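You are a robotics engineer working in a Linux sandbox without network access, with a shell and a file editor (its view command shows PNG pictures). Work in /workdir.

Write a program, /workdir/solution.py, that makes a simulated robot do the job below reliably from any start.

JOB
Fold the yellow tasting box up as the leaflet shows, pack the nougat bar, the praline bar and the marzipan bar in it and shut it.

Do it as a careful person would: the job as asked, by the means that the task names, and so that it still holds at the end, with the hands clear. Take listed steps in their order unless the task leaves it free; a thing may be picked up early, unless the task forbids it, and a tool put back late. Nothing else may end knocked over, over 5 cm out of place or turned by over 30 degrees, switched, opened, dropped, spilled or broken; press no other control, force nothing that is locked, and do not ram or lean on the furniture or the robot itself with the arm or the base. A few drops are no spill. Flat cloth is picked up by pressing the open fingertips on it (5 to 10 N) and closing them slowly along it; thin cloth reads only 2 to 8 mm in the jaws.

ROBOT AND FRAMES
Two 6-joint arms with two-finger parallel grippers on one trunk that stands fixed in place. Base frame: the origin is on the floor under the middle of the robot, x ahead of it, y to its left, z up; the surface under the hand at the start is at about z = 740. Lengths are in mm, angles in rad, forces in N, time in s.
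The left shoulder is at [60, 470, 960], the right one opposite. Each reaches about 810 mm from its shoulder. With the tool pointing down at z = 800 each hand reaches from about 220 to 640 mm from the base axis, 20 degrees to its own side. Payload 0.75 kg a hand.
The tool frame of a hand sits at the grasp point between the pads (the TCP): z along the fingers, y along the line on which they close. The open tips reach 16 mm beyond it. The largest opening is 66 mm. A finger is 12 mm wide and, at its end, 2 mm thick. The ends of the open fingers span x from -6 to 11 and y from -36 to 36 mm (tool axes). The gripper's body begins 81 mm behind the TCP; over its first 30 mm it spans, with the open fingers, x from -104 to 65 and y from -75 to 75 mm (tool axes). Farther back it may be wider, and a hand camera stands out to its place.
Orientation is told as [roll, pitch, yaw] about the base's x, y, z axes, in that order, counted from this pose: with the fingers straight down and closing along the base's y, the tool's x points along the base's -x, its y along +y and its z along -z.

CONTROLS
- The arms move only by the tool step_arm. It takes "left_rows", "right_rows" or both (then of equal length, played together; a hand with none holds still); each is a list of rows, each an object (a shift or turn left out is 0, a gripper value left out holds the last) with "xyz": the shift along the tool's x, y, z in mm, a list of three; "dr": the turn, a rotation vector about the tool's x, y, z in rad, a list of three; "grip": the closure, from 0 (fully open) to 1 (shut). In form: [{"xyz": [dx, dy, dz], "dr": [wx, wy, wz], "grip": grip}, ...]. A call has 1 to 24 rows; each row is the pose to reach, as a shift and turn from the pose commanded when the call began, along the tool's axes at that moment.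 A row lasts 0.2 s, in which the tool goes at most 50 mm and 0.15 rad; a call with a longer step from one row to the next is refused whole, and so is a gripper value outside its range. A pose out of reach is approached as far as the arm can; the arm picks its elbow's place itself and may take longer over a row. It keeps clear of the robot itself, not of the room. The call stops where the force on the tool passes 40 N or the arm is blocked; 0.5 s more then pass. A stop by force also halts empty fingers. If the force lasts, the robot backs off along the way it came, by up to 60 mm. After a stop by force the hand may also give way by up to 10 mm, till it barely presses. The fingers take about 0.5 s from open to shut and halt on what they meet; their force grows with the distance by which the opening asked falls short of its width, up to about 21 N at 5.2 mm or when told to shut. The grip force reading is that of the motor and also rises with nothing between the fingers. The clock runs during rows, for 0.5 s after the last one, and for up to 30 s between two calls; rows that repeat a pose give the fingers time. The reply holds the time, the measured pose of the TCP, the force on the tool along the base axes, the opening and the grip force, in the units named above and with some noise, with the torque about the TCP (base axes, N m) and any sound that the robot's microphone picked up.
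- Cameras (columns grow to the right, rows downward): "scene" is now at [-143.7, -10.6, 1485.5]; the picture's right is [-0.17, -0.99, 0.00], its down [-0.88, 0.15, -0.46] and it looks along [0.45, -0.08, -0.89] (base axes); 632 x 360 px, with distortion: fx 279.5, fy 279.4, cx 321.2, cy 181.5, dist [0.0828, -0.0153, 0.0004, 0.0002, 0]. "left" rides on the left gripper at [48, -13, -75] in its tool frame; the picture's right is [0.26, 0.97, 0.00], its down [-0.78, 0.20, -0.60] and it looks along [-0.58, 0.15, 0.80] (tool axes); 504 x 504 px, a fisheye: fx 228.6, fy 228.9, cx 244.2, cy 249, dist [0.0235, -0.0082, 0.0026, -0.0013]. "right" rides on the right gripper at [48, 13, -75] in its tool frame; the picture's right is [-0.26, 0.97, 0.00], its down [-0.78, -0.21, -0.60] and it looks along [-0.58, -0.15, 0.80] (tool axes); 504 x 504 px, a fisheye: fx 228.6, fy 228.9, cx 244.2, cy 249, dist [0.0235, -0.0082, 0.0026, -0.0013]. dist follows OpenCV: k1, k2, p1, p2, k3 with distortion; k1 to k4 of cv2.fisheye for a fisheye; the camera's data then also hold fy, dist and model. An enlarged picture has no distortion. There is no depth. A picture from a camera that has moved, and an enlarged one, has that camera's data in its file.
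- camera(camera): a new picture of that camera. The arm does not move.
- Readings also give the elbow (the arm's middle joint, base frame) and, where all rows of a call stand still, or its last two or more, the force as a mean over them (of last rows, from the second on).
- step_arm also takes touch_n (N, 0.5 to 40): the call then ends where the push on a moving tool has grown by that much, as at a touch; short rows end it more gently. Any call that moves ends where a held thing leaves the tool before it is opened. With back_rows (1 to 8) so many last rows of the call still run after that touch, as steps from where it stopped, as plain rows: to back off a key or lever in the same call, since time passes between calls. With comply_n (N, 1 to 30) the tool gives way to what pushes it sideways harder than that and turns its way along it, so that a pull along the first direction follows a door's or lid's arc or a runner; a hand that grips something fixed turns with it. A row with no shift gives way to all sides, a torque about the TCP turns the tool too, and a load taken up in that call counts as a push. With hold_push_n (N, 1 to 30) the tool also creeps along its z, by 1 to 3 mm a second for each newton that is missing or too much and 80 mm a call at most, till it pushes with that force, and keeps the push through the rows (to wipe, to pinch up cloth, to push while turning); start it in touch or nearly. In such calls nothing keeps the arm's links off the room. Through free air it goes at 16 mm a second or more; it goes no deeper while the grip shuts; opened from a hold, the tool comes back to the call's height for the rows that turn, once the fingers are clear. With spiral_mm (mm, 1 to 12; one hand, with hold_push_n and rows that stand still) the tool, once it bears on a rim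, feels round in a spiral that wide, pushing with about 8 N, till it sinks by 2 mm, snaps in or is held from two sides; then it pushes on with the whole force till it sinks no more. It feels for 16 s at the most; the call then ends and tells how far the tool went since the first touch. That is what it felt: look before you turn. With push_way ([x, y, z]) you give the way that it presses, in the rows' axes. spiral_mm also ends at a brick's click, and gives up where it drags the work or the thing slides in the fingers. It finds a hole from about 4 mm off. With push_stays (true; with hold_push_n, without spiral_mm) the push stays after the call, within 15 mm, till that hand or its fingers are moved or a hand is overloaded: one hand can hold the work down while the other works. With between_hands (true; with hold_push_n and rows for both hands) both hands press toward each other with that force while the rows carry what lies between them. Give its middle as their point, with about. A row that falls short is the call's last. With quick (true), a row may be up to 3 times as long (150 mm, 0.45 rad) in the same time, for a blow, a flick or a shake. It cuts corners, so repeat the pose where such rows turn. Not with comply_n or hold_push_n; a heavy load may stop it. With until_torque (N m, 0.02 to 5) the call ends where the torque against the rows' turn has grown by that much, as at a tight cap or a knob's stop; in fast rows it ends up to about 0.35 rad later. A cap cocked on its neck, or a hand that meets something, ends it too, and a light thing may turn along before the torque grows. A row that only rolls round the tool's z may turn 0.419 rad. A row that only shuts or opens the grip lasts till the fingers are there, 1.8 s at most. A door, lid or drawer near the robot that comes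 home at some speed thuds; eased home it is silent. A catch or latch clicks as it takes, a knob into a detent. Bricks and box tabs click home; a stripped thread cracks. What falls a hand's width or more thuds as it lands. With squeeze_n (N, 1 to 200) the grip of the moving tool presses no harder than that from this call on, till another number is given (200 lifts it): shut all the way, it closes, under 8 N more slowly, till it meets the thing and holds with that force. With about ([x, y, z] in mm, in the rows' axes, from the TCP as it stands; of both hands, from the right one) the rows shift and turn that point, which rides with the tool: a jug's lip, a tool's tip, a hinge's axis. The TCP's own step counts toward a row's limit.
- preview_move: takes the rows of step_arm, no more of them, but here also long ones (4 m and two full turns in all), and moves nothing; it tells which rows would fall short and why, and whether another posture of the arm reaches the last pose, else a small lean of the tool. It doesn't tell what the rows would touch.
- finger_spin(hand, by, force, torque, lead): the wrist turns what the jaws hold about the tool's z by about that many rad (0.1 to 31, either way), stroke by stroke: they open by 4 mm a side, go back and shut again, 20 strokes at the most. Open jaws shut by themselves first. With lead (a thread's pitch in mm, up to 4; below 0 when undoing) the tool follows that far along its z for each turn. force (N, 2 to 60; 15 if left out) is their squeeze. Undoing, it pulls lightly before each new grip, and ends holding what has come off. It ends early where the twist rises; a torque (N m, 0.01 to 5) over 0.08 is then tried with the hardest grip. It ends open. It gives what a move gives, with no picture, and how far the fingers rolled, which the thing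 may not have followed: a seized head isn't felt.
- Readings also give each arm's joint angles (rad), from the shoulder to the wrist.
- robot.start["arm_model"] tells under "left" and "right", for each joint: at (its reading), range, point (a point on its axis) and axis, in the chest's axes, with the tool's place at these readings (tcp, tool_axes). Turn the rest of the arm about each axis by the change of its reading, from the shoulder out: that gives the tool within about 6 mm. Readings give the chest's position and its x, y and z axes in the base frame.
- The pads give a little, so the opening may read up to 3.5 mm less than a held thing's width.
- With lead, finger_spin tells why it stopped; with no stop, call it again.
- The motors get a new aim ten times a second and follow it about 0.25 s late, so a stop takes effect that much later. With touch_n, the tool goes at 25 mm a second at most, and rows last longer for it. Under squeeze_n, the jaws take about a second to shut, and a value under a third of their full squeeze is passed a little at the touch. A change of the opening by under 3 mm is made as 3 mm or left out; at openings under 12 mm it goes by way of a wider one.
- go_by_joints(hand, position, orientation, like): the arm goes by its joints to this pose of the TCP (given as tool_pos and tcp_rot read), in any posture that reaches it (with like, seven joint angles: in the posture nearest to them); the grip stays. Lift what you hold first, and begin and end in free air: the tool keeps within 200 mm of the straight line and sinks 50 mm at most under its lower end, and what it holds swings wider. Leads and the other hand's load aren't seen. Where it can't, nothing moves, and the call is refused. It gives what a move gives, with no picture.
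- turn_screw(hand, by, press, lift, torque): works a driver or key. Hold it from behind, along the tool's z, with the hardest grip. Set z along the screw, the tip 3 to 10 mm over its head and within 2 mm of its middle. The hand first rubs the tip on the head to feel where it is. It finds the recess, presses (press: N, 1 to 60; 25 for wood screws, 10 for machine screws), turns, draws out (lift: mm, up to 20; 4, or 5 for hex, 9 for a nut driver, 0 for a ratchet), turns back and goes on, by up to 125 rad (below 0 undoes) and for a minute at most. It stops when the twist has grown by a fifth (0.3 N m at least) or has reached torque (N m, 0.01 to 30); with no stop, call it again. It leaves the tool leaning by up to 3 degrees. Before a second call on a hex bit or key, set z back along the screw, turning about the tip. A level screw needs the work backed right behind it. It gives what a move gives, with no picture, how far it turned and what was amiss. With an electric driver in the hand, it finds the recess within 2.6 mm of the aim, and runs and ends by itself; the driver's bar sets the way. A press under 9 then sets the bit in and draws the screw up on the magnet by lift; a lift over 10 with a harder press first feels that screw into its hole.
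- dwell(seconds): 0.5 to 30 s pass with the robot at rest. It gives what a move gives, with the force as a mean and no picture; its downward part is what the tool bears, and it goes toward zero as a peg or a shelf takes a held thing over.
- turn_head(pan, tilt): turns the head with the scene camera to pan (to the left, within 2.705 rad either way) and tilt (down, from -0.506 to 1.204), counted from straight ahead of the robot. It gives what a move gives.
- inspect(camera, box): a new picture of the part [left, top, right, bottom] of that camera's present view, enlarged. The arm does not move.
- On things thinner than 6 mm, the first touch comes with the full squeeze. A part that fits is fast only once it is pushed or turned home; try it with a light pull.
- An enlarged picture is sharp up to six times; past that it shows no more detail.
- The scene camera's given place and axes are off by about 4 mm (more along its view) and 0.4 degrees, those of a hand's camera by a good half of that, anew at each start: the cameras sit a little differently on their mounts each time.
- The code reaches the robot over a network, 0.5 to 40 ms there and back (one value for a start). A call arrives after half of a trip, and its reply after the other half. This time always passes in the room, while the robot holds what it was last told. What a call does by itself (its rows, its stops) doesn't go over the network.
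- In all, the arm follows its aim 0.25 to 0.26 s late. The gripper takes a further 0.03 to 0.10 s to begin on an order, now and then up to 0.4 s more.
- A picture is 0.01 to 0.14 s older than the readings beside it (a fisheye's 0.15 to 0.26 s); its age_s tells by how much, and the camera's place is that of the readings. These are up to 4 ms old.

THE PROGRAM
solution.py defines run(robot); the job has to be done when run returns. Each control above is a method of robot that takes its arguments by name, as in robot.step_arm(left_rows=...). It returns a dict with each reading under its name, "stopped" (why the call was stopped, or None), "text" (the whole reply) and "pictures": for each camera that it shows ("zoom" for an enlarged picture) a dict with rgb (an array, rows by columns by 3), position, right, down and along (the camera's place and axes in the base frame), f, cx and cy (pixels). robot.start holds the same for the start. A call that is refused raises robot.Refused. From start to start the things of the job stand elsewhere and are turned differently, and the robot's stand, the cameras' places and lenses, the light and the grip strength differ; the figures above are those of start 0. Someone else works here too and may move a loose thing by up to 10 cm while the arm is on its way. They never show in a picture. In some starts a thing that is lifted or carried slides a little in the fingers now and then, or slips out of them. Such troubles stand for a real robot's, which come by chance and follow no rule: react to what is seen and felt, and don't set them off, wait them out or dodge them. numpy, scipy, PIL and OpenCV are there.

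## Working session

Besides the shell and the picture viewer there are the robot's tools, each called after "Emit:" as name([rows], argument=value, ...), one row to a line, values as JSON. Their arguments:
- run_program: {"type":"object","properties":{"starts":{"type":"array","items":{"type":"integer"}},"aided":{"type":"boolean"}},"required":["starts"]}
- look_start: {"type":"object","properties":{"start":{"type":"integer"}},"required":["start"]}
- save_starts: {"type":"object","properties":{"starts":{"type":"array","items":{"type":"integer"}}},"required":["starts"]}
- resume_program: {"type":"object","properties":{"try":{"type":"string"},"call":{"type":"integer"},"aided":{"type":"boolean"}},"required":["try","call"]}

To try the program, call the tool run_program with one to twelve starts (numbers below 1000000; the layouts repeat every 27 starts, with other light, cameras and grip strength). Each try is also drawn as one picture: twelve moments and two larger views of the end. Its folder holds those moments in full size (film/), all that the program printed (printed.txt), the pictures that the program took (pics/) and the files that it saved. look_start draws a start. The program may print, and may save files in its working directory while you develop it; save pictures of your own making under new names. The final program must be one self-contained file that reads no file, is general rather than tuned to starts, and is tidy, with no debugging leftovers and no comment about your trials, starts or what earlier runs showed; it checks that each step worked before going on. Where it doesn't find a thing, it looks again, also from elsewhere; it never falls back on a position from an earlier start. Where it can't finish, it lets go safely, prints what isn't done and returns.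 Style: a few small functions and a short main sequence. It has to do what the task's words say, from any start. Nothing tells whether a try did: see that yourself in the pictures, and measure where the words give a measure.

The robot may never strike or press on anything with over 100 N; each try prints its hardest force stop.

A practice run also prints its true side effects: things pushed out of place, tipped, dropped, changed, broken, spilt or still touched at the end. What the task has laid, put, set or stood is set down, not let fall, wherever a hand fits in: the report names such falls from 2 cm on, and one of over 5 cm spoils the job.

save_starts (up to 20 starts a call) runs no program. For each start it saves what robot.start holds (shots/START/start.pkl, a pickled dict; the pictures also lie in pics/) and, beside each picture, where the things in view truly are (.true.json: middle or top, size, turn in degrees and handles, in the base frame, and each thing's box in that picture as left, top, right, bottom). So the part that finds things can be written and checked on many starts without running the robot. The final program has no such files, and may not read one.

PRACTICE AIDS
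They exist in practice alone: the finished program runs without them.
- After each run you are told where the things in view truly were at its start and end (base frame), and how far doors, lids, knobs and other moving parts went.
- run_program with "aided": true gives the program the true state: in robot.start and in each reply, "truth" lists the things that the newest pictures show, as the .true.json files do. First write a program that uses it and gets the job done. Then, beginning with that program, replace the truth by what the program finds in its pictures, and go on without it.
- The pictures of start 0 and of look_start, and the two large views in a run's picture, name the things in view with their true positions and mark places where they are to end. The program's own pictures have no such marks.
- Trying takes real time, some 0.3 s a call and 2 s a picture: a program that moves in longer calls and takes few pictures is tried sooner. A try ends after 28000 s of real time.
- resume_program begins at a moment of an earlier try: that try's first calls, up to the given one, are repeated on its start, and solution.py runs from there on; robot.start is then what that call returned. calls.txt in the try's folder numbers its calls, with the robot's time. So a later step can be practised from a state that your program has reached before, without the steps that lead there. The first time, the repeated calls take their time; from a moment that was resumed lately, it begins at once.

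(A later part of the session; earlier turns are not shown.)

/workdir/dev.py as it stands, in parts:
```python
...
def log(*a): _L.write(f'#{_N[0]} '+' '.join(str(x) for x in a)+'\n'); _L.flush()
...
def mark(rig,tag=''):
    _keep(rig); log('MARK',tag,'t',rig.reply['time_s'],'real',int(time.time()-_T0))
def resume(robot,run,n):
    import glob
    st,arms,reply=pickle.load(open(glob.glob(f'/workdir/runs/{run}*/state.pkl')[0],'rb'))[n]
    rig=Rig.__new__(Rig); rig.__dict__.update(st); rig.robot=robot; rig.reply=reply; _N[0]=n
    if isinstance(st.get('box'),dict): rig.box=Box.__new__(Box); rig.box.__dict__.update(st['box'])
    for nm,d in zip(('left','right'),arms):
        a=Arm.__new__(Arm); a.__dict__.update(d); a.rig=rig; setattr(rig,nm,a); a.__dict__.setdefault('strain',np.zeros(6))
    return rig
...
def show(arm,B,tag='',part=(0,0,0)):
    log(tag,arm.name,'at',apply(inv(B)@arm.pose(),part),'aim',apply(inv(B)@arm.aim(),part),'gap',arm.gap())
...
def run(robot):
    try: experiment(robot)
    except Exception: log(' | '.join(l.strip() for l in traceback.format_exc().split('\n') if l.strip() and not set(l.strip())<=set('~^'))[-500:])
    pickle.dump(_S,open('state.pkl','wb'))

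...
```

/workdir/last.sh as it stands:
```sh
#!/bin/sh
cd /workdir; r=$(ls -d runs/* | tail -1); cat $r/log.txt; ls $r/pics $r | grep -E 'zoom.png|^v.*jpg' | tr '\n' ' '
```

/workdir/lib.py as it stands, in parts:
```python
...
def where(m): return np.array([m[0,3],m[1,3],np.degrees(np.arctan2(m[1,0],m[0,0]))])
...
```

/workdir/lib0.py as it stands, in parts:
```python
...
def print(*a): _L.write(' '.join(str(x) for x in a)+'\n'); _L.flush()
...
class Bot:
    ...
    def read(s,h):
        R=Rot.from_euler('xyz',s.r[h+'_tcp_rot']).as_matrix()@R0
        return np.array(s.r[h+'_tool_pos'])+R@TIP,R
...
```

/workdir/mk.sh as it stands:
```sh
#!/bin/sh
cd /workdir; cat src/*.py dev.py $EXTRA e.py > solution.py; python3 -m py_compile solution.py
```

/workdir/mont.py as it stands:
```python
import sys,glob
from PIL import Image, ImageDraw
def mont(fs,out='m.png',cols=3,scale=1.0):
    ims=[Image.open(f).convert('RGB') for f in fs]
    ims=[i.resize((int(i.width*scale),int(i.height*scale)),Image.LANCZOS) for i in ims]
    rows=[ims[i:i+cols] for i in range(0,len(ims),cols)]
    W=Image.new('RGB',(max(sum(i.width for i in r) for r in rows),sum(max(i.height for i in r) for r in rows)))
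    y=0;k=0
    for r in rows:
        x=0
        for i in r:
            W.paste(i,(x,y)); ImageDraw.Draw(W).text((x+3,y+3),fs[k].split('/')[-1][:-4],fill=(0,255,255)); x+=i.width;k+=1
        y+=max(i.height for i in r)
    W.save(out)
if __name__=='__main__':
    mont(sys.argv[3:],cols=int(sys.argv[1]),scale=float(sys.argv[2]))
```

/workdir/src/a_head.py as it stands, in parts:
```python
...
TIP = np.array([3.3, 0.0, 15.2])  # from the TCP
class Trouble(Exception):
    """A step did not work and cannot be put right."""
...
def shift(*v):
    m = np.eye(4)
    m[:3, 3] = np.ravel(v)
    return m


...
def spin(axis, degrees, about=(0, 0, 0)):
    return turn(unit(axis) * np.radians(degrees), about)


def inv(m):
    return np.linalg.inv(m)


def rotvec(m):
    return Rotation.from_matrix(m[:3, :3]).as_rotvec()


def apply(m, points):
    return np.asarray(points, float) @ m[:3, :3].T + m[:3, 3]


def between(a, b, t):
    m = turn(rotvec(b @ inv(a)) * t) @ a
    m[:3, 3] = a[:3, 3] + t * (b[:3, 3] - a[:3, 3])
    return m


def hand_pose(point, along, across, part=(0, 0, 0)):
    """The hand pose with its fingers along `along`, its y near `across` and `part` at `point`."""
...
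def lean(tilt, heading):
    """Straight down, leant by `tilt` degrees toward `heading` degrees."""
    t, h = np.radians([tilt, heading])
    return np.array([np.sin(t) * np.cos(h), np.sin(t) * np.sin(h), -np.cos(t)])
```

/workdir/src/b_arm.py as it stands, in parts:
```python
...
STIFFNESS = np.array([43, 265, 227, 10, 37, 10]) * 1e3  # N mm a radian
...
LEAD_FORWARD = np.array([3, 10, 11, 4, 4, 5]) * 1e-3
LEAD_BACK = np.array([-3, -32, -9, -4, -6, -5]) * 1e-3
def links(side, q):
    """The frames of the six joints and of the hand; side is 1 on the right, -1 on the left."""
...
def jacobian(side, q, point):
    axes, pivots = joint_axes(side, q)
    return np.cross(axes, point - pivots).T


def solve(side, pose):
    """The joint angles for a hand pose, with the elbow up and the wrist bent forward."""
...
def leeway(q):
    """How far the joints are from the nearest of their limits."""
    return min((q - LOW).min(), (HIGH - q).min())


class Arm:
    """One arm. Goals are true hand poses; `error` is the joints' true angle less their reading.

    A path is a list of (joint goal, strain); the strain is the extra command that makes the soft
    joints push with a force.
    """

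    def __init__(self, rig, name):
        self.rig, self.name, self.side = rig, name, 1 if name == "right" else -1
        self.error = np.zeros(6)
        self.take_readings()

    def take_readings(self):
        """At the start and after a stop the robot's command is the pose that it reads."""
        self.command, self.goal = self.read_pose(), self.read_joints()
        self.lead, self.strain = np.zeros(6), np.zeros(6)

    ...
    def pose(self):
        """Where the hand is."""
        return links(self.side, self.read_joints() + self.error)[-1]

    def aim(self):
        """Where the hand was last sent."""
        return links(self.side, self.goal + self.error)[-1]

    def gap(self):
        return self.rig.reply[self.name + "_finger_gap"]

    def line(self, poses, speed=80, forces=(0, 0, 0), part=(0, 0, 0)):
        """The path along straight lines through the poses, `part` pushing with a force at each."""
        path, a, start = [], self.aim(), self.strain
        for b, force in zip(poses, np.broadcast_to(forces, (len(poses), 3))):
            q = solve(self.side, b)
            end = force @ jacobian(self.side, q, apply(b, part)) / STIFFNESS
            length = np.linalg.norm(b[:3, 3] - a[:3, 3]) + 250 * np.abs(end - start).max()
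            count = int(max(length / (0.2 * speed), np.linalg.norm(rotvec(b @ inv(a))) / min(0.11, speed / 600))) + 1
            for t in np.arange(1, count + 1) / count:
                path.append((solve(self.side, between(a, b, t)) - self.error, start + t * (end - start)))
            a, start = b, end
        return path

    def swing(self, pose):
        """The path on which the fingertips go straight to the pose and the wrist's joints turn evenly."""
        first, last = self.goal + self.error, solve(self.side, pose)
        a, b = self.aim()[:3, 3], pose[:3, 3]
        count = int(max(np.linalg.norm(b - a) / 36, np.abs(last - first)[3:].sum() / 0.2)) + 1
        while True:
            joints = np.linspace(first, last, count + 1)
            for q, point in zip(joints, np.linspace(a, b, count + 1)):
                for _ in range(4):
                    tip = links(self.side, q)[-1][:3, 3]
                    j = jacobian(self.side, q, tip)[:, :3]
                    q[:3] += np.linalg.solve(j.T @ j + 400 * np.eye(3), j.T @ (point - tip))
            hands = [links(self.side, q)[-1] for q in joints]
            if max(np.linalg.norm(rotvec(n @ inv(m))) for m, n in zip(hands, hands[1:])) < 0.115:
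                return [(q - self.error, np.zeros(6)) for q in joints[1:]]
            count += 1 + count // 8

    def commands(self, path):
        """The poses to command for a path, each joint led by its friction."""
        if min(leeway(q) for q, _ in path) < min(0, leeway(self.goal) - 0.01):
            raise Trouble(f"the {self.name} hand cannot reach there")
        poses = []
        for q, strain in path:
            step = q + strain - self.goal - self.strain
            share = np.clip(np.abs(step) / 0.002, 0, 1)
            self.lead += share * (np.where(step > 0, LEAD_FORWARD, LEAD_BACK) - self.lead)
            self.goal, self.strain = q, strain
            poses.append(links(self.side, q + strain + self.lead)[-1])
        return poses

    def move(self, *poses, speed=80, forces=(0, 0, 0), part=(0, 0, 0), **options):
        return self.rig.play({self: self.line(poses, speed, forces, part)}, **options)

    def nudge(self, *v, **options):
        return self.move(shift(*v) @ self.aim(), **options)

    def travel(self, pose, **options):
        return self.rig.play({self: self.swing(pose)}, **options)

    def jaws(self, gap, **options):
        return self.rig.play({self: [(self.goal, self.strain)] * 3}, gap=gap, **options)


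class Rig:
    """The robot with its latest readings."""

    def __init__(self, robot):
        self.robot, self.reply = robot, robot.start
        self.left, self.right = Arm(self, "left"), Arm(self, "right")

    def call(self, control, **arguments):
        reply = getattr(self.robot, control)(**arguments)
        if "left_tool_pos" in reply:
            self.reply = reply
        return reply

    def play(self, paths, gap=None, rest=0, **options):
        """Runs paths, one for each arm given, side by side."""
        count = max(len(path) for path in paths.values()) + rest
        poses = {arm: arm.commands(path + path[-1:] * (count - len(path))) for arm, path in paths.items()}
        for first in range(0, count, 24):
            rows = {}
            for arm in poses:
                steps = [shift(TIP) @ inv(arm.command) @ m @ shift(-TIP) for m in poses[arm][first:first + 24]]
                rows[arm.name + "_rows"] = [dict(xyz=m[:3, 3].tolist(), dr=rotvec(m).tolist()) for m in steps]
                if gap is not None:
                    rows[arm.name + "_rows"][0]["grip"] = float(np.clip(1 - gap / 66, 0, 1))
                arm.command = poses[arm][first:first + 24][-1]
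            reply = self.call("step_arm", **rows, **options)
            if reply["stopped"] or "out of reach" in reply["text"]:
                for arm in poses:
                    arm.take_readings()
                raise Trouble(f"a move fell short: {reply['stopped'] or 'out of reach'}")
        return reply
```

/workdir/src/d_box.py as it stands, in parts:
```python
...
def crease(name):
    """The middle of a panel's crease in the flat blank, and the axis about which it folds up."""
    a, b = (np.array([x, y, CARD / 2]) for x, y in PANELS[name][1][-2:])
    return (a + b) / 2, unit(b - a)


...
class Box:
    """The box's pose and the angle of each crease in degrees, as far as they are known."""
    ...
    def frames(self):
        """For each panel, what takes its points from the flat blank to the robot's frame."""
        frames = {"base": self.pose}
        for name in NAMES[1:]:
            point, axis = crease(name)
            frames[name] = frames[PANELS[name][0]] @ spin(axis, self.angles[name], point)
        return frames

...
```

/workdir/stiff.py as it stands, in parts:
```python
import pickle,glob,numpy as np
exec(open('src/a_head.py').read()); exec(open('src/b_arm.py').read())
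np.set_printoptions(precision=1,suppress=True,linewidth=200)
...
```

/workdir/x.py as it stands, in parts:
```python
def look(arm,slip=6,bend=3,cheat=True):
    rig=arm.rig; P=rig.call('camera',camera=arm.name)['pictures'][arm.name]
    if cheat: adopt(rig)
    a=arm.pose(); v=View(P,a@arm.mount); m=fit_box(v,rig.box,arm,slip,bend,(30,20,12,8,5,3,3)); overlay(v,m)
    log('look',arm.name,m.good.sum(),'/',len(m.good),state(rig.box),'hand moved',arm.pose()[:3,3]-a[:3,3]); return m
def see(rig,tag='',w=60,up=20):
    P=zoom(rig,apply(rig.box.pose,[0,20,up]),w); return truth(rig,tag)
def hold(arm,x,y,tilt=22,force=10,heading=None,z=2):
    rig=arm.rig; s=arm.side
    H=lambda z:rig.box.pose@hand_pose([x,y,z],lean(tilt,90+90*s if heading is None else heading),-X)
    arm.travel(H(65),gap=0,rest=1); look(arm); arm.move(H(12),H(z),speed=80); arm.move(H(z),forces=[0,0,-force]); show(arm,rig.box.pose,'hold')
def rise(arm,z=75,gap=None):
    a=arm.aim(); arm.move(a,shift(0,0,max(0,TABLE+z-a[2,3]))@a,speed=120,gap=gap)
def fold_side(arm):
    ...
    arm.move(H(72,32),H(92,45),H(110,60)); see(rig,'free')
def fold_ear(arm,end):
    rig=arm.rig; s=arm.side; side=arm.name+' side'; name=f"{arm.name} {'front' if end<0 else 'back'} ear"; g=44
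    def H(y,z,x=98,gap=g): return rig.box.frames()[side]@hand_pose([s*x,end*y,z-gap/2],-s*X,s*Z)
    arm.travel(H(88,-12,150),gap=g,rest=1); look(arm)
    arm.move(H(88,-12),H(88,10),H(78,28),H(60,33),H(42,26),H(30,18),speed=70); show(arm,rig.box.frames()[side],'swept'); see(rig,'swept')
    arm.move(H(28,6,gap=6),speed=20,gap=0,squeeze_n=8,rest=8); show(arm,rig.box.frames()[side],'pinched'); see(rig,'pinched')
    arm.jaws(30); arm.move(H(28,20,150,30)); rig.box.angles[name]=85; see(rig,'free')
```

Emit:
resume_program(try="021_start9", call=89, aided=true)

```text
start 9: the program ran to its end; ended at 100 s after 13 calls; force stops 0; side effects: tasting is still touched; tasting right front ear is still touched; picture: runs/022_start9/film.png
truly, at the start (base frame, mm): yellow tasting box middle [389.0, -120.0, 741.0], turned -88.0 degrees; nougat bar middle [434.0, -333.0, 750.0], turned 38.0 degrees; yellow tasting box inside top [391.0, -120.0, 743.0], turned -88.0 degrees; praline bar middle [618.0, -309.0, 750.0], turned 114.0 degrees; marzipan bar middle [544.0, 343.0, 750.0], turned -80.0 degrees; yellow tasting box left front ear middle [305.0, -23.0, 741.0], turned to 0.0 degrees (shut 90.0, open 0.0); yellow tasting box right side middle [393.0, -220.0, 741.0], turned to 0.0 degrees (shut 90.0, open 0.0); yellow tasting box left side middle [386.0, -20.0, 741.0], turned to 0.0 degrees (shut 90.0, open 0.0); yellow tasting box right back ear middle [472.0, -217.0, 741.0], turned to 0.0 degrees (shut 90.0, open 0.0); yellow tasting box right front ear middle [312.0, -222.0, 741.0], turned to 0.0 degrees (shut 90.0, open 0.0); yellow tasting box wall top middle [287.0, -123.0, 741.0], turned to -0.0 degrees (shut 90.0, open 0.0); yellow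 tasting box front wall middle [309.0, -123.0, 741.0], turned to -0.0 degrees (shut 90.0, open 0.0); yellow tasting box inner wall middle [266.0, -124.0, 741.0], turned to -0.0 degrees (shut 90.0, open 0.0); yellow tasting box right lid wing middle [550.0, -205.0, 741.0], turned to 0.0 degrees (shut 90.0, open 0.0); yellow tasting box left back ear middle [465.0, -17.0, 741.0], turned to 0.0 degrees (shut 90.0, open 0.0); yellow tasting box back wall middle [470.0, -117.0, 741.0], turned to -0.0 degrees (shut 90.0, open 0.0)
truly, at the end (base frame, mm): yellow tasting box middle [440.0, -6.0, 743.0], turned -92.0 degrees; nougat bar middle [434.0, -333.0, 750.0], turned 38.0 degrees; yellow tasting box inside top [442.0, -6.0, 744.0], turned -92.0 degrees; praline bar middle [618.0, -309.0, 750.0], turned 114.0 degrees; marzipan bar middle [544.0, 343.0, 750.0], turned -80.0 degrees; yellow tasting box right front ear middle [358.0, -72.0, 759.0], turned to 18.0 degrees (shut 90.0, open 0.0); yellow tasting box left side middle [444.0, 94.0, 746.0], turned to 11.7 degrees (shut 90.0, open 0.0); yellow tasting box front wall middle [360.0, -2.0, 743.0], turned to -4.3 degrees (shut 90.0, open 0.0); yellow tasting box right side middle [437.0, -82.0, 760.0], turned to 107.5 degrees (shut 90.0, open 0.0); yellow tasting box back wall middle [520.0, -9.0, 741.0], turned to 1.0 degrees (shut 90.0, open 0.0); yellow tasting box left front ear middle [363.0, 97.0, 748.0], turned to 0.1 degrees (shut 90.0, open 0.0); yellow tasting box wall top middle [338.0, -2.0, 742.0], turned to 2.0 degrees (shut 90.0, open 0.0); yellow tasting box inner wall middle [317.0, -1.0, 741.0], turned to 1.2 degrees (shut 90.0, open 0.0); yellow tasting box left back ear middle [524.0, 90.0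, 745.0], turned to 0.2 degrees (shut 90.0, open 0.0); yellow tasting box right back ear middle [516.0, -87.0, 759.0], turned to -4.7 degrees (shut 90.0, open 0.0); yellow tasting box lid middle [595.0, -12.0, 742.0], turned to -0.0 degrees (shut 90.0, open 0.0)
truly, parts that move: yellow tasting box left front ear turns from 90 (shut) to 0 (open) degrees: 0 at the start, 0 to 0.1 on the way, 0.1 at the end; yellow tasting box right side turns from 90 (shut) to 0 (open) degrees: 0 at the start, 0 to 107.5 on the way, 107.5 at the end; yellow tasting box left side turns from 90 (shut) to 0 (open) degrees: 0 at the start, 0 to 11.7 on the way, 11.7 at the end; yellow tasting box right back ear turns from 90 (shut) to 0 (open) degrees: 0 at the start, -4.7 to 0 on the way, -4.7 at the end; yellow tasting box right front ear turns from 90 (shut) to 0 (open) degrees: 0 at the start, -4.7 to 18 on the way, 18 at the end; yellow tasting box wall top turns from 90 (shut) to 0 (open) degrees: -0 at the start, -0 to 2 on the way, 2 at the end; yellow tasting box front wall turns from 90 (shut) to 0 (open) degrees: -0 at the start, -4.3 to 0.5 on the way, -4.3 at the end; yellow tasting box inner wall turns from 90 (shut) to 0 (open) degrees: -0 at the start, -0 to 1.2 on the way, 1.2 at the end
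```

```bash
cd /workdir; ./last.sh; python3 mont.py 3 0.7 $(ls -d runs/* | tail -1)/pics/*zoom.png
```

```text
#90   TRUE  424,-16,-94 LS=12 RFE=-5 RS=72 RBE=-5
#90 look right 196 / 336 422,-17,-94 RS=72 RFE=-5 RBE=-3 LS=12 hand moved [1.1 0.1 0.8]
#91 (88, -12) right at [101.1 -84.7 -11.4] aim [ 98. -88. -12.] gap 44.5
#92   TRUE  423,-17,-94 RFE=-5 LS=12 RS=72 RBE=-5
#93 (88, 0) right at [ 97.6 -84.8  -1. ] aim [ 98. -88.  -0.] gap 43.9
#94   TRUE  423,-17,-94 RFE=4 LS=12 RS=82 RBE=-5
#95 (88, 10) right at [ 96.6 -86.1   7.6] aim [ 98. -88.  10.] gap 43.8
#96   TRUE  423,-17,-94 RFE=11 LS=12 RS=93 RBE=-5
#97 (84, 20) right at [ 95.9 -84.8  14.2] aim [ 98. -84.  20.] gap 43.2
#98   TRUE  423,-17,-94 RFE=17 LS=12 RS=100 RBE=-5
#99 (78, 28) right at [ 94.5 -82.7  19.7] aim [ 98. -78.  28.] gap 42.7
#100   TRUE  426,-15,-95 tilt 1 RFE=18 LS=12 RS=107 FW=-4 WT=2 RBE=-5
#101 (60, 33) right at [ 92.7 -66.3  26.8] aim [ 98. -60.  33.] gap 43.2
#102   TRUE  440,-6,-92 tilt 1 RFE=18 LS=12 FW=-4 RS=108 WT=2 RBE=-5
v090.jpg 114_zoom.png 116_zoom.png 118_zoom.png 120_zoom.png 122_zoom.png 124_zoom.png 
```

View /workdir/m.png

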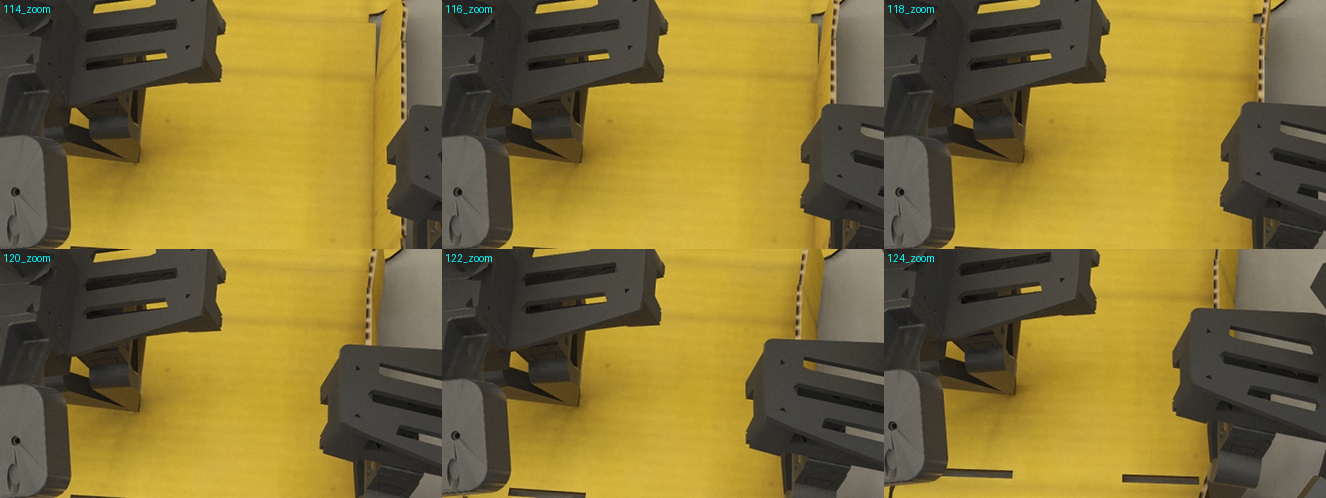

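```bash
cd /workdir
python3 - <<'EOF'
s=open('x.py').read()
s=s[:s.index('def fold_ear')]
s+='''
def best(arm,options):
    return max(options,key=lambda poses:min(leeway(solve(arm.side,p)) for p in poses))
def fold_ear(arm,end,top=162,r=33,deep=99):
    rig=arm.rig; s=arm.side; side=arm.name+' side'; name=f"{arm.name} {'front' if end<0 else 'back'} ear"; point,axis=crease(name); a0=rig.box.angles[name]
    def H(a,flip,x=deep): return rig.box.frames()[side]@spin(axis,a,point)@hand_pose([s*x,end*(59+r),1.5],-s*X,flip*Z)
    flip=max((1,-1),key=lambda f:min(leeway(solve(s,H(a,f)))-9*(abs(solve(s,H(a,f))[5]-solve(s,H(a+20,f))[5])>1) for a in range(0,150,20)))
    arm.travel(H(a0,flip,140),gap=30,rest=1); look(arm); a0=rig.box.angles[name]
    arm.move(H(a0,flip)); arm.jaws(0); show(arm,rig.box.frames()[name],'gripped')
    arm.move(*[H(a,flip) for a in np.linspace(a0,top,9)[1:]],speed=100,rest=10); log('gap',arm.gap()); see(rig,'twisted')
    arm.move(*[H(a,flip) for a in np.linspace(top,88,5)[1:]],speed=100); arm.jaws(20); arm.move(H(88,flip,150)); rig.box.angles[name]=85; see(rig,'free')
'''
open('x.py','w').write(s)
EOF
cat > e.py <<'EOF'
def experiment(robot):
    rig=resume(robot,'021',120); L,R=rig.left,rig.right
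    rig.box.angles.update({'left side':76}); look(L); rise(L,90)
    rise(R); hold(R,38,25,30,18); fold_ear(L,-1); mark(rig)
    rise(L,90); fold_ear(L,1); mark(rig)
EOF
EXTRA="x.py" ./mk.sh
```

```text
(no output)
```

Emit:
resume_program(try="021_start9", call=120, aided=true)

```text
start 9: the program ran to its end; ended at 137 s after 3 calls; force stops 0; side effects: tasting is still touched; picture: runs/023_start9/film.png
truly, at the start (base frame, mm): yellow tasting box middle [389.0, -120.0, 741.0], turned -88.0 degrees; nougat bar middle [434.0, -333.0, 750.0], turned 38.0 degrees; yellow tasting box inside top [391.0, -120.0, 743.0], turned -88.0 degrees; praline bar middle [618.0, -309.0, 750.0], turned 114.0 degrees; marzipan bar middle [544.0, 343.0, 750.0], turned -80.0 degrees; yellow tasting box left front ear middle [305.0, -23.0, 741.0], turned to 0.0 degrees (shut 90.0, open 0.0); yellow tasting box right side middle [393.0, -220.0, 741.0], turned to 0.0 degrees (shut 90.0, open 0.0); yellow tasting box left side middle [386.0, -20.0, 741.0], turned to 0.0 degrees (shut 90.0, open 0.0); yellow tasting box right back ear middle [472.0, -217.0, 741.0], turned to 0.0 degrees (shut 90.0, open 0.0); yellow tasting box right front ear middle [312.0, -222.0, 741.0], turned to 0.0 degrees (shut 90.0, open 0.0); yellow tasting box wall top middle [287.0, -123.0, 741.0], turned to -0.0 degrees (shut 90.0, open 0.0); yellow tasting box front wall middle [309.0, -123.0, 741.0], turned to -0.0 degrees (shut 90.0, open 0.0); yellow tasting box inner wall middle [266.0, -124.0, 741.0], turned to -0.0 degrees (shut 90.0, open 0.0); yellow tasting box right lid wing middle [550.0, -205.0, 741.0], turned to 0.0 degrees (shut 90.0, open 0.0); yellow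 tasting box left back ear middle [465.0, -17.0, 741.0], turned to 0.0 degrees (shut 90.0, open 0.0); yellow tasting box back wall middle [470.0, -117.0, 741.0], turned to -0.0 degrees (shut 90.0, open 0.0)
truly, at the end (base frame, mm): yellow tasting box middle [417.0, -9.0, 741.0], turned -103.0 degrees; nougat bar middle [434.0, -333.0, 750.0], turned 38.0 degrees; yellow tasting box inside top [419.0, -9.0, 743.0], turned -103.0 degrees; praline bar middle [618.0, -309.0, 750.0], turned 114.0 degrees; marzipan bar middle [544.0, 343.0, 750.0], turned -80.0 degrees; yellow tasting box right side middle [398.0, -94.0, 759.0], turned to 72.3 degrees (shut 90.0, open 0.0); yellow tasting box right back ear middle [470.0, -93.0, 764.0], turned to 53.5 degrees (shut 90.0, open 0.0); yellow tasting box left side middle [436.0, 75.0, 760.0], turned to 76.0 degrees (shut 90.0, open 0.0); yellow tasting box back wall middle [495.0, -26.0, 742.0], turned to 0.1 degrees (shut 90.0, open 0.0); yellow tasting box right front ear middle [319.0, -75.0, 759.0], turned to 2.4 degrees (shut 90.0, open 0.0); yellow tasting box front wall middle [339.0, 9.0, 742.0], turned to 0.2 degrees (shut 90.0, open 0.0); yellow tasting box left back ear middle [514.0, 58.0, 759.0], turned to -0.3 degrees (shut 90.0, open 0.0); yellow tasting box left front ear middle [357.0, 93.0, 759.0], turned to -0.3 degrees (shut 90.0, open 0.0); yellow tasting box wall top middle [317.0, 14.0, 742.0], turned to 0.0 degrees (shut 90.0, open 0.0); yellow tasting box inner wall middle [296.0, 19.0, 742.0], turned to 0.4 degrees (shut 90.0, open 0.0); yellow tasting box lid middle [568.0, -43.0, 742.0], turned to -0.1 degrees (shut 90.0, open 0.0)
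truly, parts that move: yellow tasting box left front ear turns from 90 (shut) to 0 (open) degrees: 0 at the start, -12.6 to 0.1 on the way, -0.3 at the end; yellow tasting box right side turns from 90 (shut) to 0 (open) degrees: 0 at the start, 0 to 96.2 on the way, 72.3 at the end; yellow tasting box left side turns from 90 (shut) to 0 (open) degrees: 0 at the start, 0 to 140.1 on the way, 76 at the end; yellow tasting box right back ear turns from 90 (shut) to 0 (open) degrees: 0 at the start, -4.7 to 100.9 on the way, 53.5 at the end; yellow tasting box right front ear turns from 90 (shut) to 0 (open) degrees: 0 at the start, -4.7 to 2.5 on the way, 2.4 at the end; yellow tasting box wall top turns from 90 (shut) to 0 (open) degrees: -0 at the start, -0 to -0 on the way, 0 at the end; yellow tasting box front wall turns from 90 (shut) to 0 (open) degrees: -0 at the start, -0 to 0.5 on the way, 0.2 at the end; yellow tasting box inner wall turns from 90 (shut) to 0 (open) degrees: -0 at the start, -0 to 0.4 on the way, 0.4 at the end
```

```bash
cd /workdir; ./last.sh
```

```text
#121   TRUE  417,-9,-103 RS=72 RBE=54 LS=76 RFE=2
#121 look left 337 / 409 418,-8,-103 RS=72 RBE=54 LS=75 hand moved [ 0.4  0.  -1.7]
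v121.jpg 148_zoom.png 
```

```bash
cd /workdir && python3 - <<'EOF'
s=open('src/b_arm.py').read()
old=s[s.index("        poses = {arm: arm.commands("):s.index("            reply = self.call(\"step_arm\"")]
new='''        poses = short_steps([[arm.command] + arm.commands(path + path[-1:] * (count - len(path)))
                             for arm, path in paths.items()])
        for first in range(0, len(poses), 24):
            rows = {}
            for arm, chunk in zip(paths, zip(*poses[first:first + 24])):
                steps = [shift(TIP) @ inv(arm.command) @ m @ shift(-TIP) for m in chunk]
                rows[arm.name + "_rows"] = [dict(xyz=m[:3, 3].tolist(), dr=rotvec(m).tolist()) for m in steps]
                if gap is not None:
                    rows[arm.name + "_rows"][0]["grip"] = float(np.clip(1 - gap / 66, 0, 1))
                arm.command = chunk[-1]
'''
s=s.replace(old,new).replace("                for arm in poses:\n                    arm.take_readings()","                for arm in paths:\n                    arm.take_readings()")
s=s.replace('''class Arm:
''','''def short_steps(tracks):
    """The hands' poses row by row after the first, with rows put in where a step is too long."""
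    rows, result = list(zip(*tracks)), []
    for old, new in zip(rows, rows[1:]):
        count = 1 + int(max(max(np.linalg.norm(b[:3, 3] - a[:3, 3]) / 46, np.linalg.norm(rotvec(b @ inv(a))) / 0.145)
                            for a, b in zip(old, new)))
        result += [[between(a, b, (i + 1) / count) for a, b in zip(old, new)] for i in range(count)]
    return result


class Arm:
''',1)
old=s[s.index("        count = int(max(np.linalg.norm(b - a) / 36"):s.index("    def commands")]
new='''        count = int(max(np.linalg.norm(b - a) / 40, np.abs(last - first)[3:].max() / 0.13)) + 1
        joints = np.linspace(first, last, count + 1)
        for q, point in zip(joints[:-1], np.linspace(a, b, count + 1)):
            for _ in range(4):
                tip = links(self.side, q)[-1][:3, 3]
                j = jacobian(self.side, q, tip)[:, :3]
                q[:3] += np.linalg.solve(j.T @ j + 400 * np.eye(3), j.T @ (point - tip))
        return [(q - self.error, np.zeros(6)) for q in joints[1:]]

'''
s=s.replace(old,new)
open('src/b_arm.py','w').write(s)
s=open('dev.py').read()
s=s.replace("log(' | '.join(l.strip() for l in traceback.format_exc().split('\\n') if l.strip() and not set(l.strip())<=set('~^'))[-500:])","log('EXC',[(f.name,f.lineno) for f in traceback.extract_tb(__import__('sys').exc_info()[2])][1:],repr(__import__('sys').exc_info()[1])[:300])")
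open('dev.py','w').write(s)
EOF
EXTRA="x.py" ./mk.sh
```

```text
(no output)
```

Emit:
resume_program(try="021_start9", call=120, aided=true)

```text
start 9: the program ran to its end; ended at 171 s after 20 calls; force stops 0; side effects: tasting is still touched; picture: runs/024_start9/film.png
truly, at the start (base frame, mm): yellow tasting box middle [389.0, -120.0, 741.0], turned -88.0 degrees; nougat bar middle [434.0, -333.0, 750.0], turned 38.0 degrees; yellow tasting box inside top [391.0, -120.0, 743.0], turned -88.0 degrees; praline bar middle [618.0, -309.0, 750.0], turned 114.0 degrees; marzipan bar middle [544.0, 343.0, 750.0], turned -80.0 degrees; yellow tasting box left front ear middle [305.0, -23.0, 741.0], turned to 0.0 degrees (shut 90.0, open 0.0); yellow tasting box right side middle [393.0, -220.0, 741.0], turned to 0.0 degrees (shut 90.0, open 0.0); yellow tasting box left side middle [386.0, -20.0, 741.0], turned to 0.0 degrees (shut 90.0, open 0.0); yellow tasting box right back ear middle [472.0, -217.0, 741.0], turned to 0.0 degrees (shut 90.0, open 0.0); yellow tasting box right front ear middle [312.0, -222.0, 741.0], turned to 0.0 degrees (shut 90.0, open 0.0); yellow tasting box wall top middle [287.0, -123.0, 741.0], turned to -0.0 degrees (shut 90.0, open 0.0); yellow tasting box front wall middle [309.0, -123.0, 741.0], turned to -0.0 degrees (shut 90.0, open 0.0); yellow tasting box inner wall middle [266.0, -124.0, 741.0], turned to -0.0 degrees (shut 90.0, open 0.0); yellow tasting box right lid wing middle [550.0, -205.0, 741.0], turned to 0.0 degrees (shut 90.0, open 0.0); yellow tasting box left back ear middle [465.0, -17.0, 741.0], turned to 0.0 degrees (shut 90.0, open 0.0); yellow tasting box back wall middle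 [470.0, -117.0, 741.0], turned to -0.0 degrees (shut 90.0, open 0.0)
truly, at the end (base frame, mm): yellow tasting box middle [416.0, -12.0, 741.0], turned -102.0 degrees; nougat bar middle [434.0, -333.0, 750.0], turned 38.0 degrees; yellow tasting box inside top [418.0, -12.0, 743.0], turned -102.0 degrees; marzipan bar middle [544.0, 343.0, 750.0], turned -80.0 degrees; yellow tasting box right back ear middle [470.0, -96.0, 764.0], turned to 53.4 degrees (shut 90.0, open 0.0); yellow tasting box right side middle [397.0, -97.0, 759.0], turned to 72.2 degrees (shut 90.0, open 0.0); yellow tasting box back wall middle [494.0, -29.0, 742.0], turned to 0.1 degrees (shut 90.0, open 0.0); yellow tasting box left front ear middle [372.0, 63.0, 765.0], turned to 87.2 degrees (shut 90.0, open 0.0); yellow tasting box left side middle [435.0, 72.0, 760.0], turned to 76.1 degrees (shut 90.0, open 0.0); yellow tasting box right front ear middle [318.0, -79.0, 759.0], turned to 2.4 degrees (shut 90.0, open 0.0); yellow tasting box front wall middle [338.0, 5.0, 742.0], turned to 0.2 degrees (shut 90.0, open 0.0); yellow tasting box wall top middle [316.0, 10.0, 742.0], turned to 0.0 degrees (shut 90.0, open 0.0); yellow tasting box lid middle [568.0, -46.0, 742.0], turned to -0.1 degrees (shut 90.0, open 0.0); yellow tasting box right lid wing middle [550.0, -134.0, 742.0], turned to 0.0 degrees (shut 90.0, open 0.0); yellow tasting box inner wall middle [295.0, 15.0, 742.0], turned to 0.4 degrees (shut 90.0, open 0.0); yellow tasting box left back ear middle [512.0, 55.0, 759.0], turned to -0.3 degrees (shut 90.0, open 0.0)
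truly, parts that move: yellow tasting box left front ear turns from 90 (shut) to 0 (open) degrees: 0 at the start, -0.3 to 156.6 on the way, 87.2 at the end; yellow tasting box right side turns from 90 (shut) to 0 (open) degrees: 0 at the start, 0 to 72.3 on the way, 72.2 at the end; yellow tasting box left side turns from 90 (shut) to 0 (open) degrees: 0 at the start, 0 to 76.7 on the way, 76.1 at the end; yellow tasting box right back ear turns from 90 (shut) to 0 (open) degrees: 0 at the start, 0 to 53.5 on the way, 53.4 at the end; yellow tasting box right front ear turns from 90 (shut) to 0 (open) degrees: 0 at the start, 0 to 2.4 on the way, 2.4 at the end; yellow tasting box wall top turns from 90 (shut) to 0 (open) degrees: -0 at the start, -0 to -0 on the way, 0 at the end; yellow tasting box front wall turns from 90 (shut) to 0 (open) degrees: -0 at the start, -0 to 0.2 on the way, 0.2 at the end; yellow tasting box inner wall turns from 90 (shut) to 0 (open) degrees: -0 at the start, -0 to 0.4 on the way, 0.4 at the end
```

```bash
cd /workdir; ./last.sh
```

```text
#121   TRUE  417,-9,-103 RS=72 RBE=54 LS=76 RFE=2
#121 look left 337 / 408 418,-8,-103 RS=72 RBE=53 LS=75 hand moved [ 0.4  0.1 -1.6]
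#125   TRUE  417,-8,-103 RBE=54 RS=72 LS=76 RFE=2
#125 look right 144 / 320 417,-11,-102 RS=71 RBE=54 LS=75 hand moved [ 0.8 -0.2 -2. ]
#127 hold right at [41.6 27.   3.5] aim [38. 25.  2.] gap 0.0
#130   TRUE  417,-11,-103 RBE=54 RS=72 LS=76 RFE=2
#130 look left 150 / 255 418,-11,-102 RS=72 RBE=54 LS=77 hand moved [-1.8  0.5 -1.2]
#132 gripped left at [-100.1  -91.7    3.2] aim [-99.  -92.    1.5] gap 1.8
#134 gap 2.3
#135   TRUE twisted 416,-12,-103 LFE=157 LS=75 RBE=54 RS=72 RFE=2
#139   TRUE free 416,-12,-102 RBE=53 RS=72 LFE=87 LS=76 RFE=2
#139 MARK  t 169.7 real 56
#140 EXC [('experiment', 607), ('fold_ear', 599), ('travel', 221), ('play', 243), ('commands', 204)] Trouble('the left hand cannot reach there')
v121.jpg v125.jpg v130.jpg 149_zoom.png 166_zoom.png 171_zoom.png 
```

```bash
cd /workdir
cat > t.py <<'EOF'
from lib import *
np.set_printoptions(precision=2)
for c,yaw in(((416,-12),-102),((380,0),-90)):
  box=Box(shift(*c,740)@spin(Z,yaw)); box.angles['left side']=75; s=-1
  for end in (-1,1):
    name=f"left {'front' if end<0 else 'back'} ear"; point,axis=crease(name)
    H=lambda a,flip,x=99: box.frames()['left side']@spin(axis,a,point)@hand_pose([s*x,end*92,1.5],-s*X,flip*Z)
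    for f in(1,-1):
        print(c,end,f,solve(s,H(0,f,140)),solve(s,H(80,f))[[1,2,5]],solve(s,H(160,f))[[1,2,5]])
EOF
python3 t.py
```

```text
(416, -12) -1 1 [ 0.82  0.5   1.75  0.31  0.76 -2.75] [ 0.7   1.5  -1.28] [0.77 1.38 0.04]
(416, -12) -1 -1 [0.81 0.51 1.72 0.31 0.78 0.39] [0.69 1.52 1.84] [ 0.75  1.42 -3.11]
(416, -12) 1 1 [ 0.64  1.08  0.62  0.24  1.33 -2.76] [1.1  0.71 2.18] [0.92 1.07 0.73]
(416, -12) 1 -1 [0.63 1.14 0.52 0.24 1.38 0.39] [ 1.12  0.65 -0.95] [ 0.91  1.11 -2.41]
(380, 0) -1 1 [ 0.96  0.4   1.93  0.26  0.61 -2.39] [ 0.6   1.69 -0.97] [0.63 1.66 0.3 ]
(380, 0) -1 -1 [0.94 0.41 1.92 0.27 0.62 0.74] [0.59 1.71 2.15] [ 0.62  1.69 -2.84]
(380, 0) 1 1 [ 0.66  0.75  1.28  0.25  0.97 -2.61] [0.83 1.25 2.36] [0.73 1.47 0.94]
(380, 0) 1 -1 [0.65 0.77 1.24 0.25 0.98 0.53] [ 0.84  1.21 -0.77] [ 0.72  1.48 -2.19]
```

```bash
cd /workdir && python3 - <<'EOF'
s=open('src/b_arm.py').read()
# per-row gaps
s=s.replace('''    A path is a list of (joint goal, strain); the strain is the extra command that makes the soft
    joints push with a force.''','''    A path is a list of (joint goal, strain, opening); the strain is the extra command that makes
    the soft joints push with a force.''')
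s=s.replace("        self.error = np.zeros(6)\n        self.take_readings()","        self.error, self.opening = np.zeros(6), self.gap()\n        self.take_readings()")
a=s.index("    def line(");b=s.index("    def swing(")
s=s[:a]+'''    def line(self, poses, speed=80, forces=(0, 0, 0), part=(0, 0, 0), gaps=None):
        """The path along straight lines through the poses, `part` pushing with a force at each."""
        path, a, start, opening = [], self.aim(), self.strain, self.opening
        gaps = np.broadcast_to(opening if gaps is None else gaps, len(poses))
        for b, force, gap in zip(poses, np.broadcast_to(forces, (len(poses), 3)), gaps):
            end = force @ jacobian(self.side, solve(self.side, b), apply(b, part)) / STIFFNESS
            length = np.linalg.norm(b[:3, 3] - a[:3, 3]) + 250 * np.abs(end - start).max()
            count = int(max(length / (0.2 * speed), np.linalg.norm(rotvec(b @ inv(a))) / min(0.13, speed / 600))) + 1
            for t in np.arange(1, count + 1) / count:
                path.append((solve(self.side, between(a, b, t)) - self.error, start + t * (end - start),
                             opening + t * (gap - opening)))
            a, start, opening = b, end, gap
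        return path

'''+s[b:]
s=s.replace("def swing(self, pose):","def swing(self, pose, gap=None):").replace("[(q - self.error, np.zeros(6)) for q in joints[1:]]","[(q - self.error, np.zeros(6), self.opening if gap is None else gap) for q in joints[1:]]")
a=s.index("    def commands(");b=s.index("class Rig:")
s=s[:a]+'''    def commands(self, path):
        """The poses and openings to command for a path, each joint led by its friction."""
        if min(leeway(row[0]) for row in path) < min(0, leeway(self.goal) - 0.01):
            raise Trouble(f"the {self.name} hand cannot reach there")
        track = [(self.command, self.opening)]
        for q, strain, self.opening in path:
            step = q + strain - self.goal - self.strain
            share = np.clip(np.abs(step) / 0.002, 0, 1)
            self.lead += share * (np.where(step > 0, LEAD_FORWARD, LEAD_BACK) - self.lead)
            self.goal, self.strain = q, strain
            track.append((links(self.side, q + strain + self.lead)[-1], self.opening))
        return track

    def move(self, *poses, speed=80, forces=(0, 0, 0), part=(0, 0, 0), gaps=None, **options):
        return self.rig.play({self: self.line(poses, speed, forces, part, gaps)}, **options)

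    def nudge(self, *v, **options):
        return self.move(shift(*v) @ self.aim(), **options)

    def travel(self, pose, gap=None, **options):
        return self.rig.play({self: self.swing(pose, gap)}, **options)

    def jaws(self, gap, **options):
        return self.rig.play({self: [(self.goal, self.strain, gap)] * 3}, **options)


'''+s[b:]
a=s.index("def short_steps");b=s.index("class Arm:")
s=s[:a]+'''def short_steps(tracks):
    """The hands' commands row by row after the first, with rows put in where a step is too long."""
    rows, result = list(zip(*tracks)), []
    for old, new in zip(rows, rows[1:]):
        pairs = [(a, b, gap) for (a, _), (b, gap) in zip(old, new)]
        count = 1 + int(max(max(np.linalg.norm(b[:3, 3] - a[:3, 3]) / 46, np.linalg.norm(rotvec(b @ inv(a))) / 0.145)
                            for a, b, _ in pairs))
        result += [[(between(a, b, (i + 1) / count), gap) for a, b, gap in pairs] for i in range(count)]
    return result


'''+s[b:]
a=s.index("    def play(");b=s.index("            reply = self.call(\"step_arm\"")
s=s[:a]+'''    def play(self, paths, rest=0, **options):
        """Runs paths, one for each arm given, side by side, and rests for so many rows."""
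        count = max(len(path) for path in paths.values()) + rest
        steps = short_steps([arm.commands(path + path[-1:] * (count - len(path))) for arm, path in paths.items()])
        for first in range(0, len(steps), 24):
            rows = {}
            for arm, chunk in zip(paths, zip(*steps[first:first + 24])):
                moves = [(shift(TIP) @ inv(arm.command) @ m @ shift(-TIP), gap) for m, gap in chunk]
                rows[arm.name + "_rows"] = [dict(xyz=m[:3, 3].tolist(), dr=rotvec(m).tolist(),
                                                 grip=float(np.clip(1 - gap / 66, 0, 1))) for m, gap in moves]
                arm.command = chunk[-1][0]
'''+s[b:]
open('src/b_arm.py','w').write(s)
s=open('dev.py').read()
s=s.replace("a.__dict__.setdefault('strain',np.zeros(6))","a.__dict__.setdefault('strain',np.zeros(6)); a.__dict__.setdefault('opening',a.gap())")
open('dev.py','w').write(s)
s=open('x.py').read()
s=s.replace("speed=120,gap=gap)","speed=120,gaps=gap)")
s=s.replace("; log('gap',arm.gap()); see(rig,'twisted')","").replace("rig.box.angles[name]=85; see(rig,'free')","rig.box.angles[name]=85")
s+='''
def pry_front(arm,top=50,N=3):
    rig=arm.rig; F=[0,-33.5,0]; R=rig.box.pose[:3,:3]
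    H=lambda y,z:rig.box.pose@hand_pose([10,y,z],lean(20,90),-Y*arm.side*-1,F)
    arm.travel(H(-150,60),gap=66); arm.move(H(-150,15),rest=1); look(arm)
    arm.move(H(-146,1)); arm.move(H(-145,0),H(-139.5,0),H(-139.5,0),forces=[[0,0,-1.5],[0,0,-1.5],R@[0,N,-1]],part=F,speed=40); show(arm,rig.box.pose,'on edge',F)
    for a0,a1 in ((0,top/2),(top/2,top)):
        an=np.radians(np.linspace(a0,a1,4)[1:])
        arm.move(*[H(-61.5-77*np.cos(a),1+77*np.sin(a)) for a in an],forces=[R@[0,N*np.cos(a)+.7*np.sin(a),-N*np.sin(a)+.7*np.cos(a)] for a in an],part=F,speed=60); show(arm,rig.box.pose,'lifted',F); see(rig)
    arm.move(H(-150,50),H(-165,30)); see(rig,'free')
'''
open('x.py','w').write(s)
EOF
cat > e.py <<'EOF'
def experiment(robot):
    rig=resume(robot,'024',139); L,R=rig.left,rig.right
    rise(L,90); R.move(shift(-48,8,0)@R.aim(),forces=[-3,0,-12],speed=40); R.move(R.aim(),forces=[0,0,-18]); see(rig); rig.box.pose=shift(-48,8,0)@rig.box.pose; look(L,15)
    fold_ear(L,1); rise(L,90); mark(rig)
    rise(R,90); R.nudge(0,-80,0); hold(L,-38,25,30,18); fold_ear(R,-1); rise(R,90); mark(rig); fold_ear(R,1); rise(R,90); mark(rig,'ears done')
    pry_front(R); mark(rig)
EOF
EXTRA="x.py" ./mk.sh; cat > t.py <<'EOF'
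from lib import *
np.set_printoptions(precision=2)
B=shift(368,-4,740)@spin(Z,-102)
for f in(1,-1):
  for t,y,z in((20,-150,0),(45,-110,30),(45,-40,60),(0,-58,15)):
    H=B@hand_pose([10,y,z],lean(t,90),f*Y); print(f,t,solve(1,H),H[:3,0])
EOF
python3 t.py
```

```text
1 20 [ 1.4   0.84  1.36 -0.42  1.01 -2.87] [ 0.21  0.98 -0.  ]
1 45 [ 1.47  0.89  1.33 -0.85  1.2  -2.59] [ 0.21  0.98 -0.  ]
1 45 [ 1.34  0.81  1.36 -0.89  1.14 -2.7 ] [ 0.21  0.98 -0.  ]
1 0 [1.08 0.84 1.23 0.   1.07 2.86] [0.21 0.98 0.  ]
-1 20 [ 1.4   0.86  1.31 -0.41  1.02  0.26] [-0.21 -0.98  0.  ]
-1 45 [ 1.47  0.91  1.29 -0.85  1.21  0.54] [-0.21 -0.98  0.  ]
-1 45 [ 1.34  0.83  1.32 -0.88  1.16  0.42] [-0.21 -0.98  0.  ]
-1 0 [ 1.08  0.87  1.18 -0.    1.09 -0.28] [-0.21 -0.98  0.  ]
```

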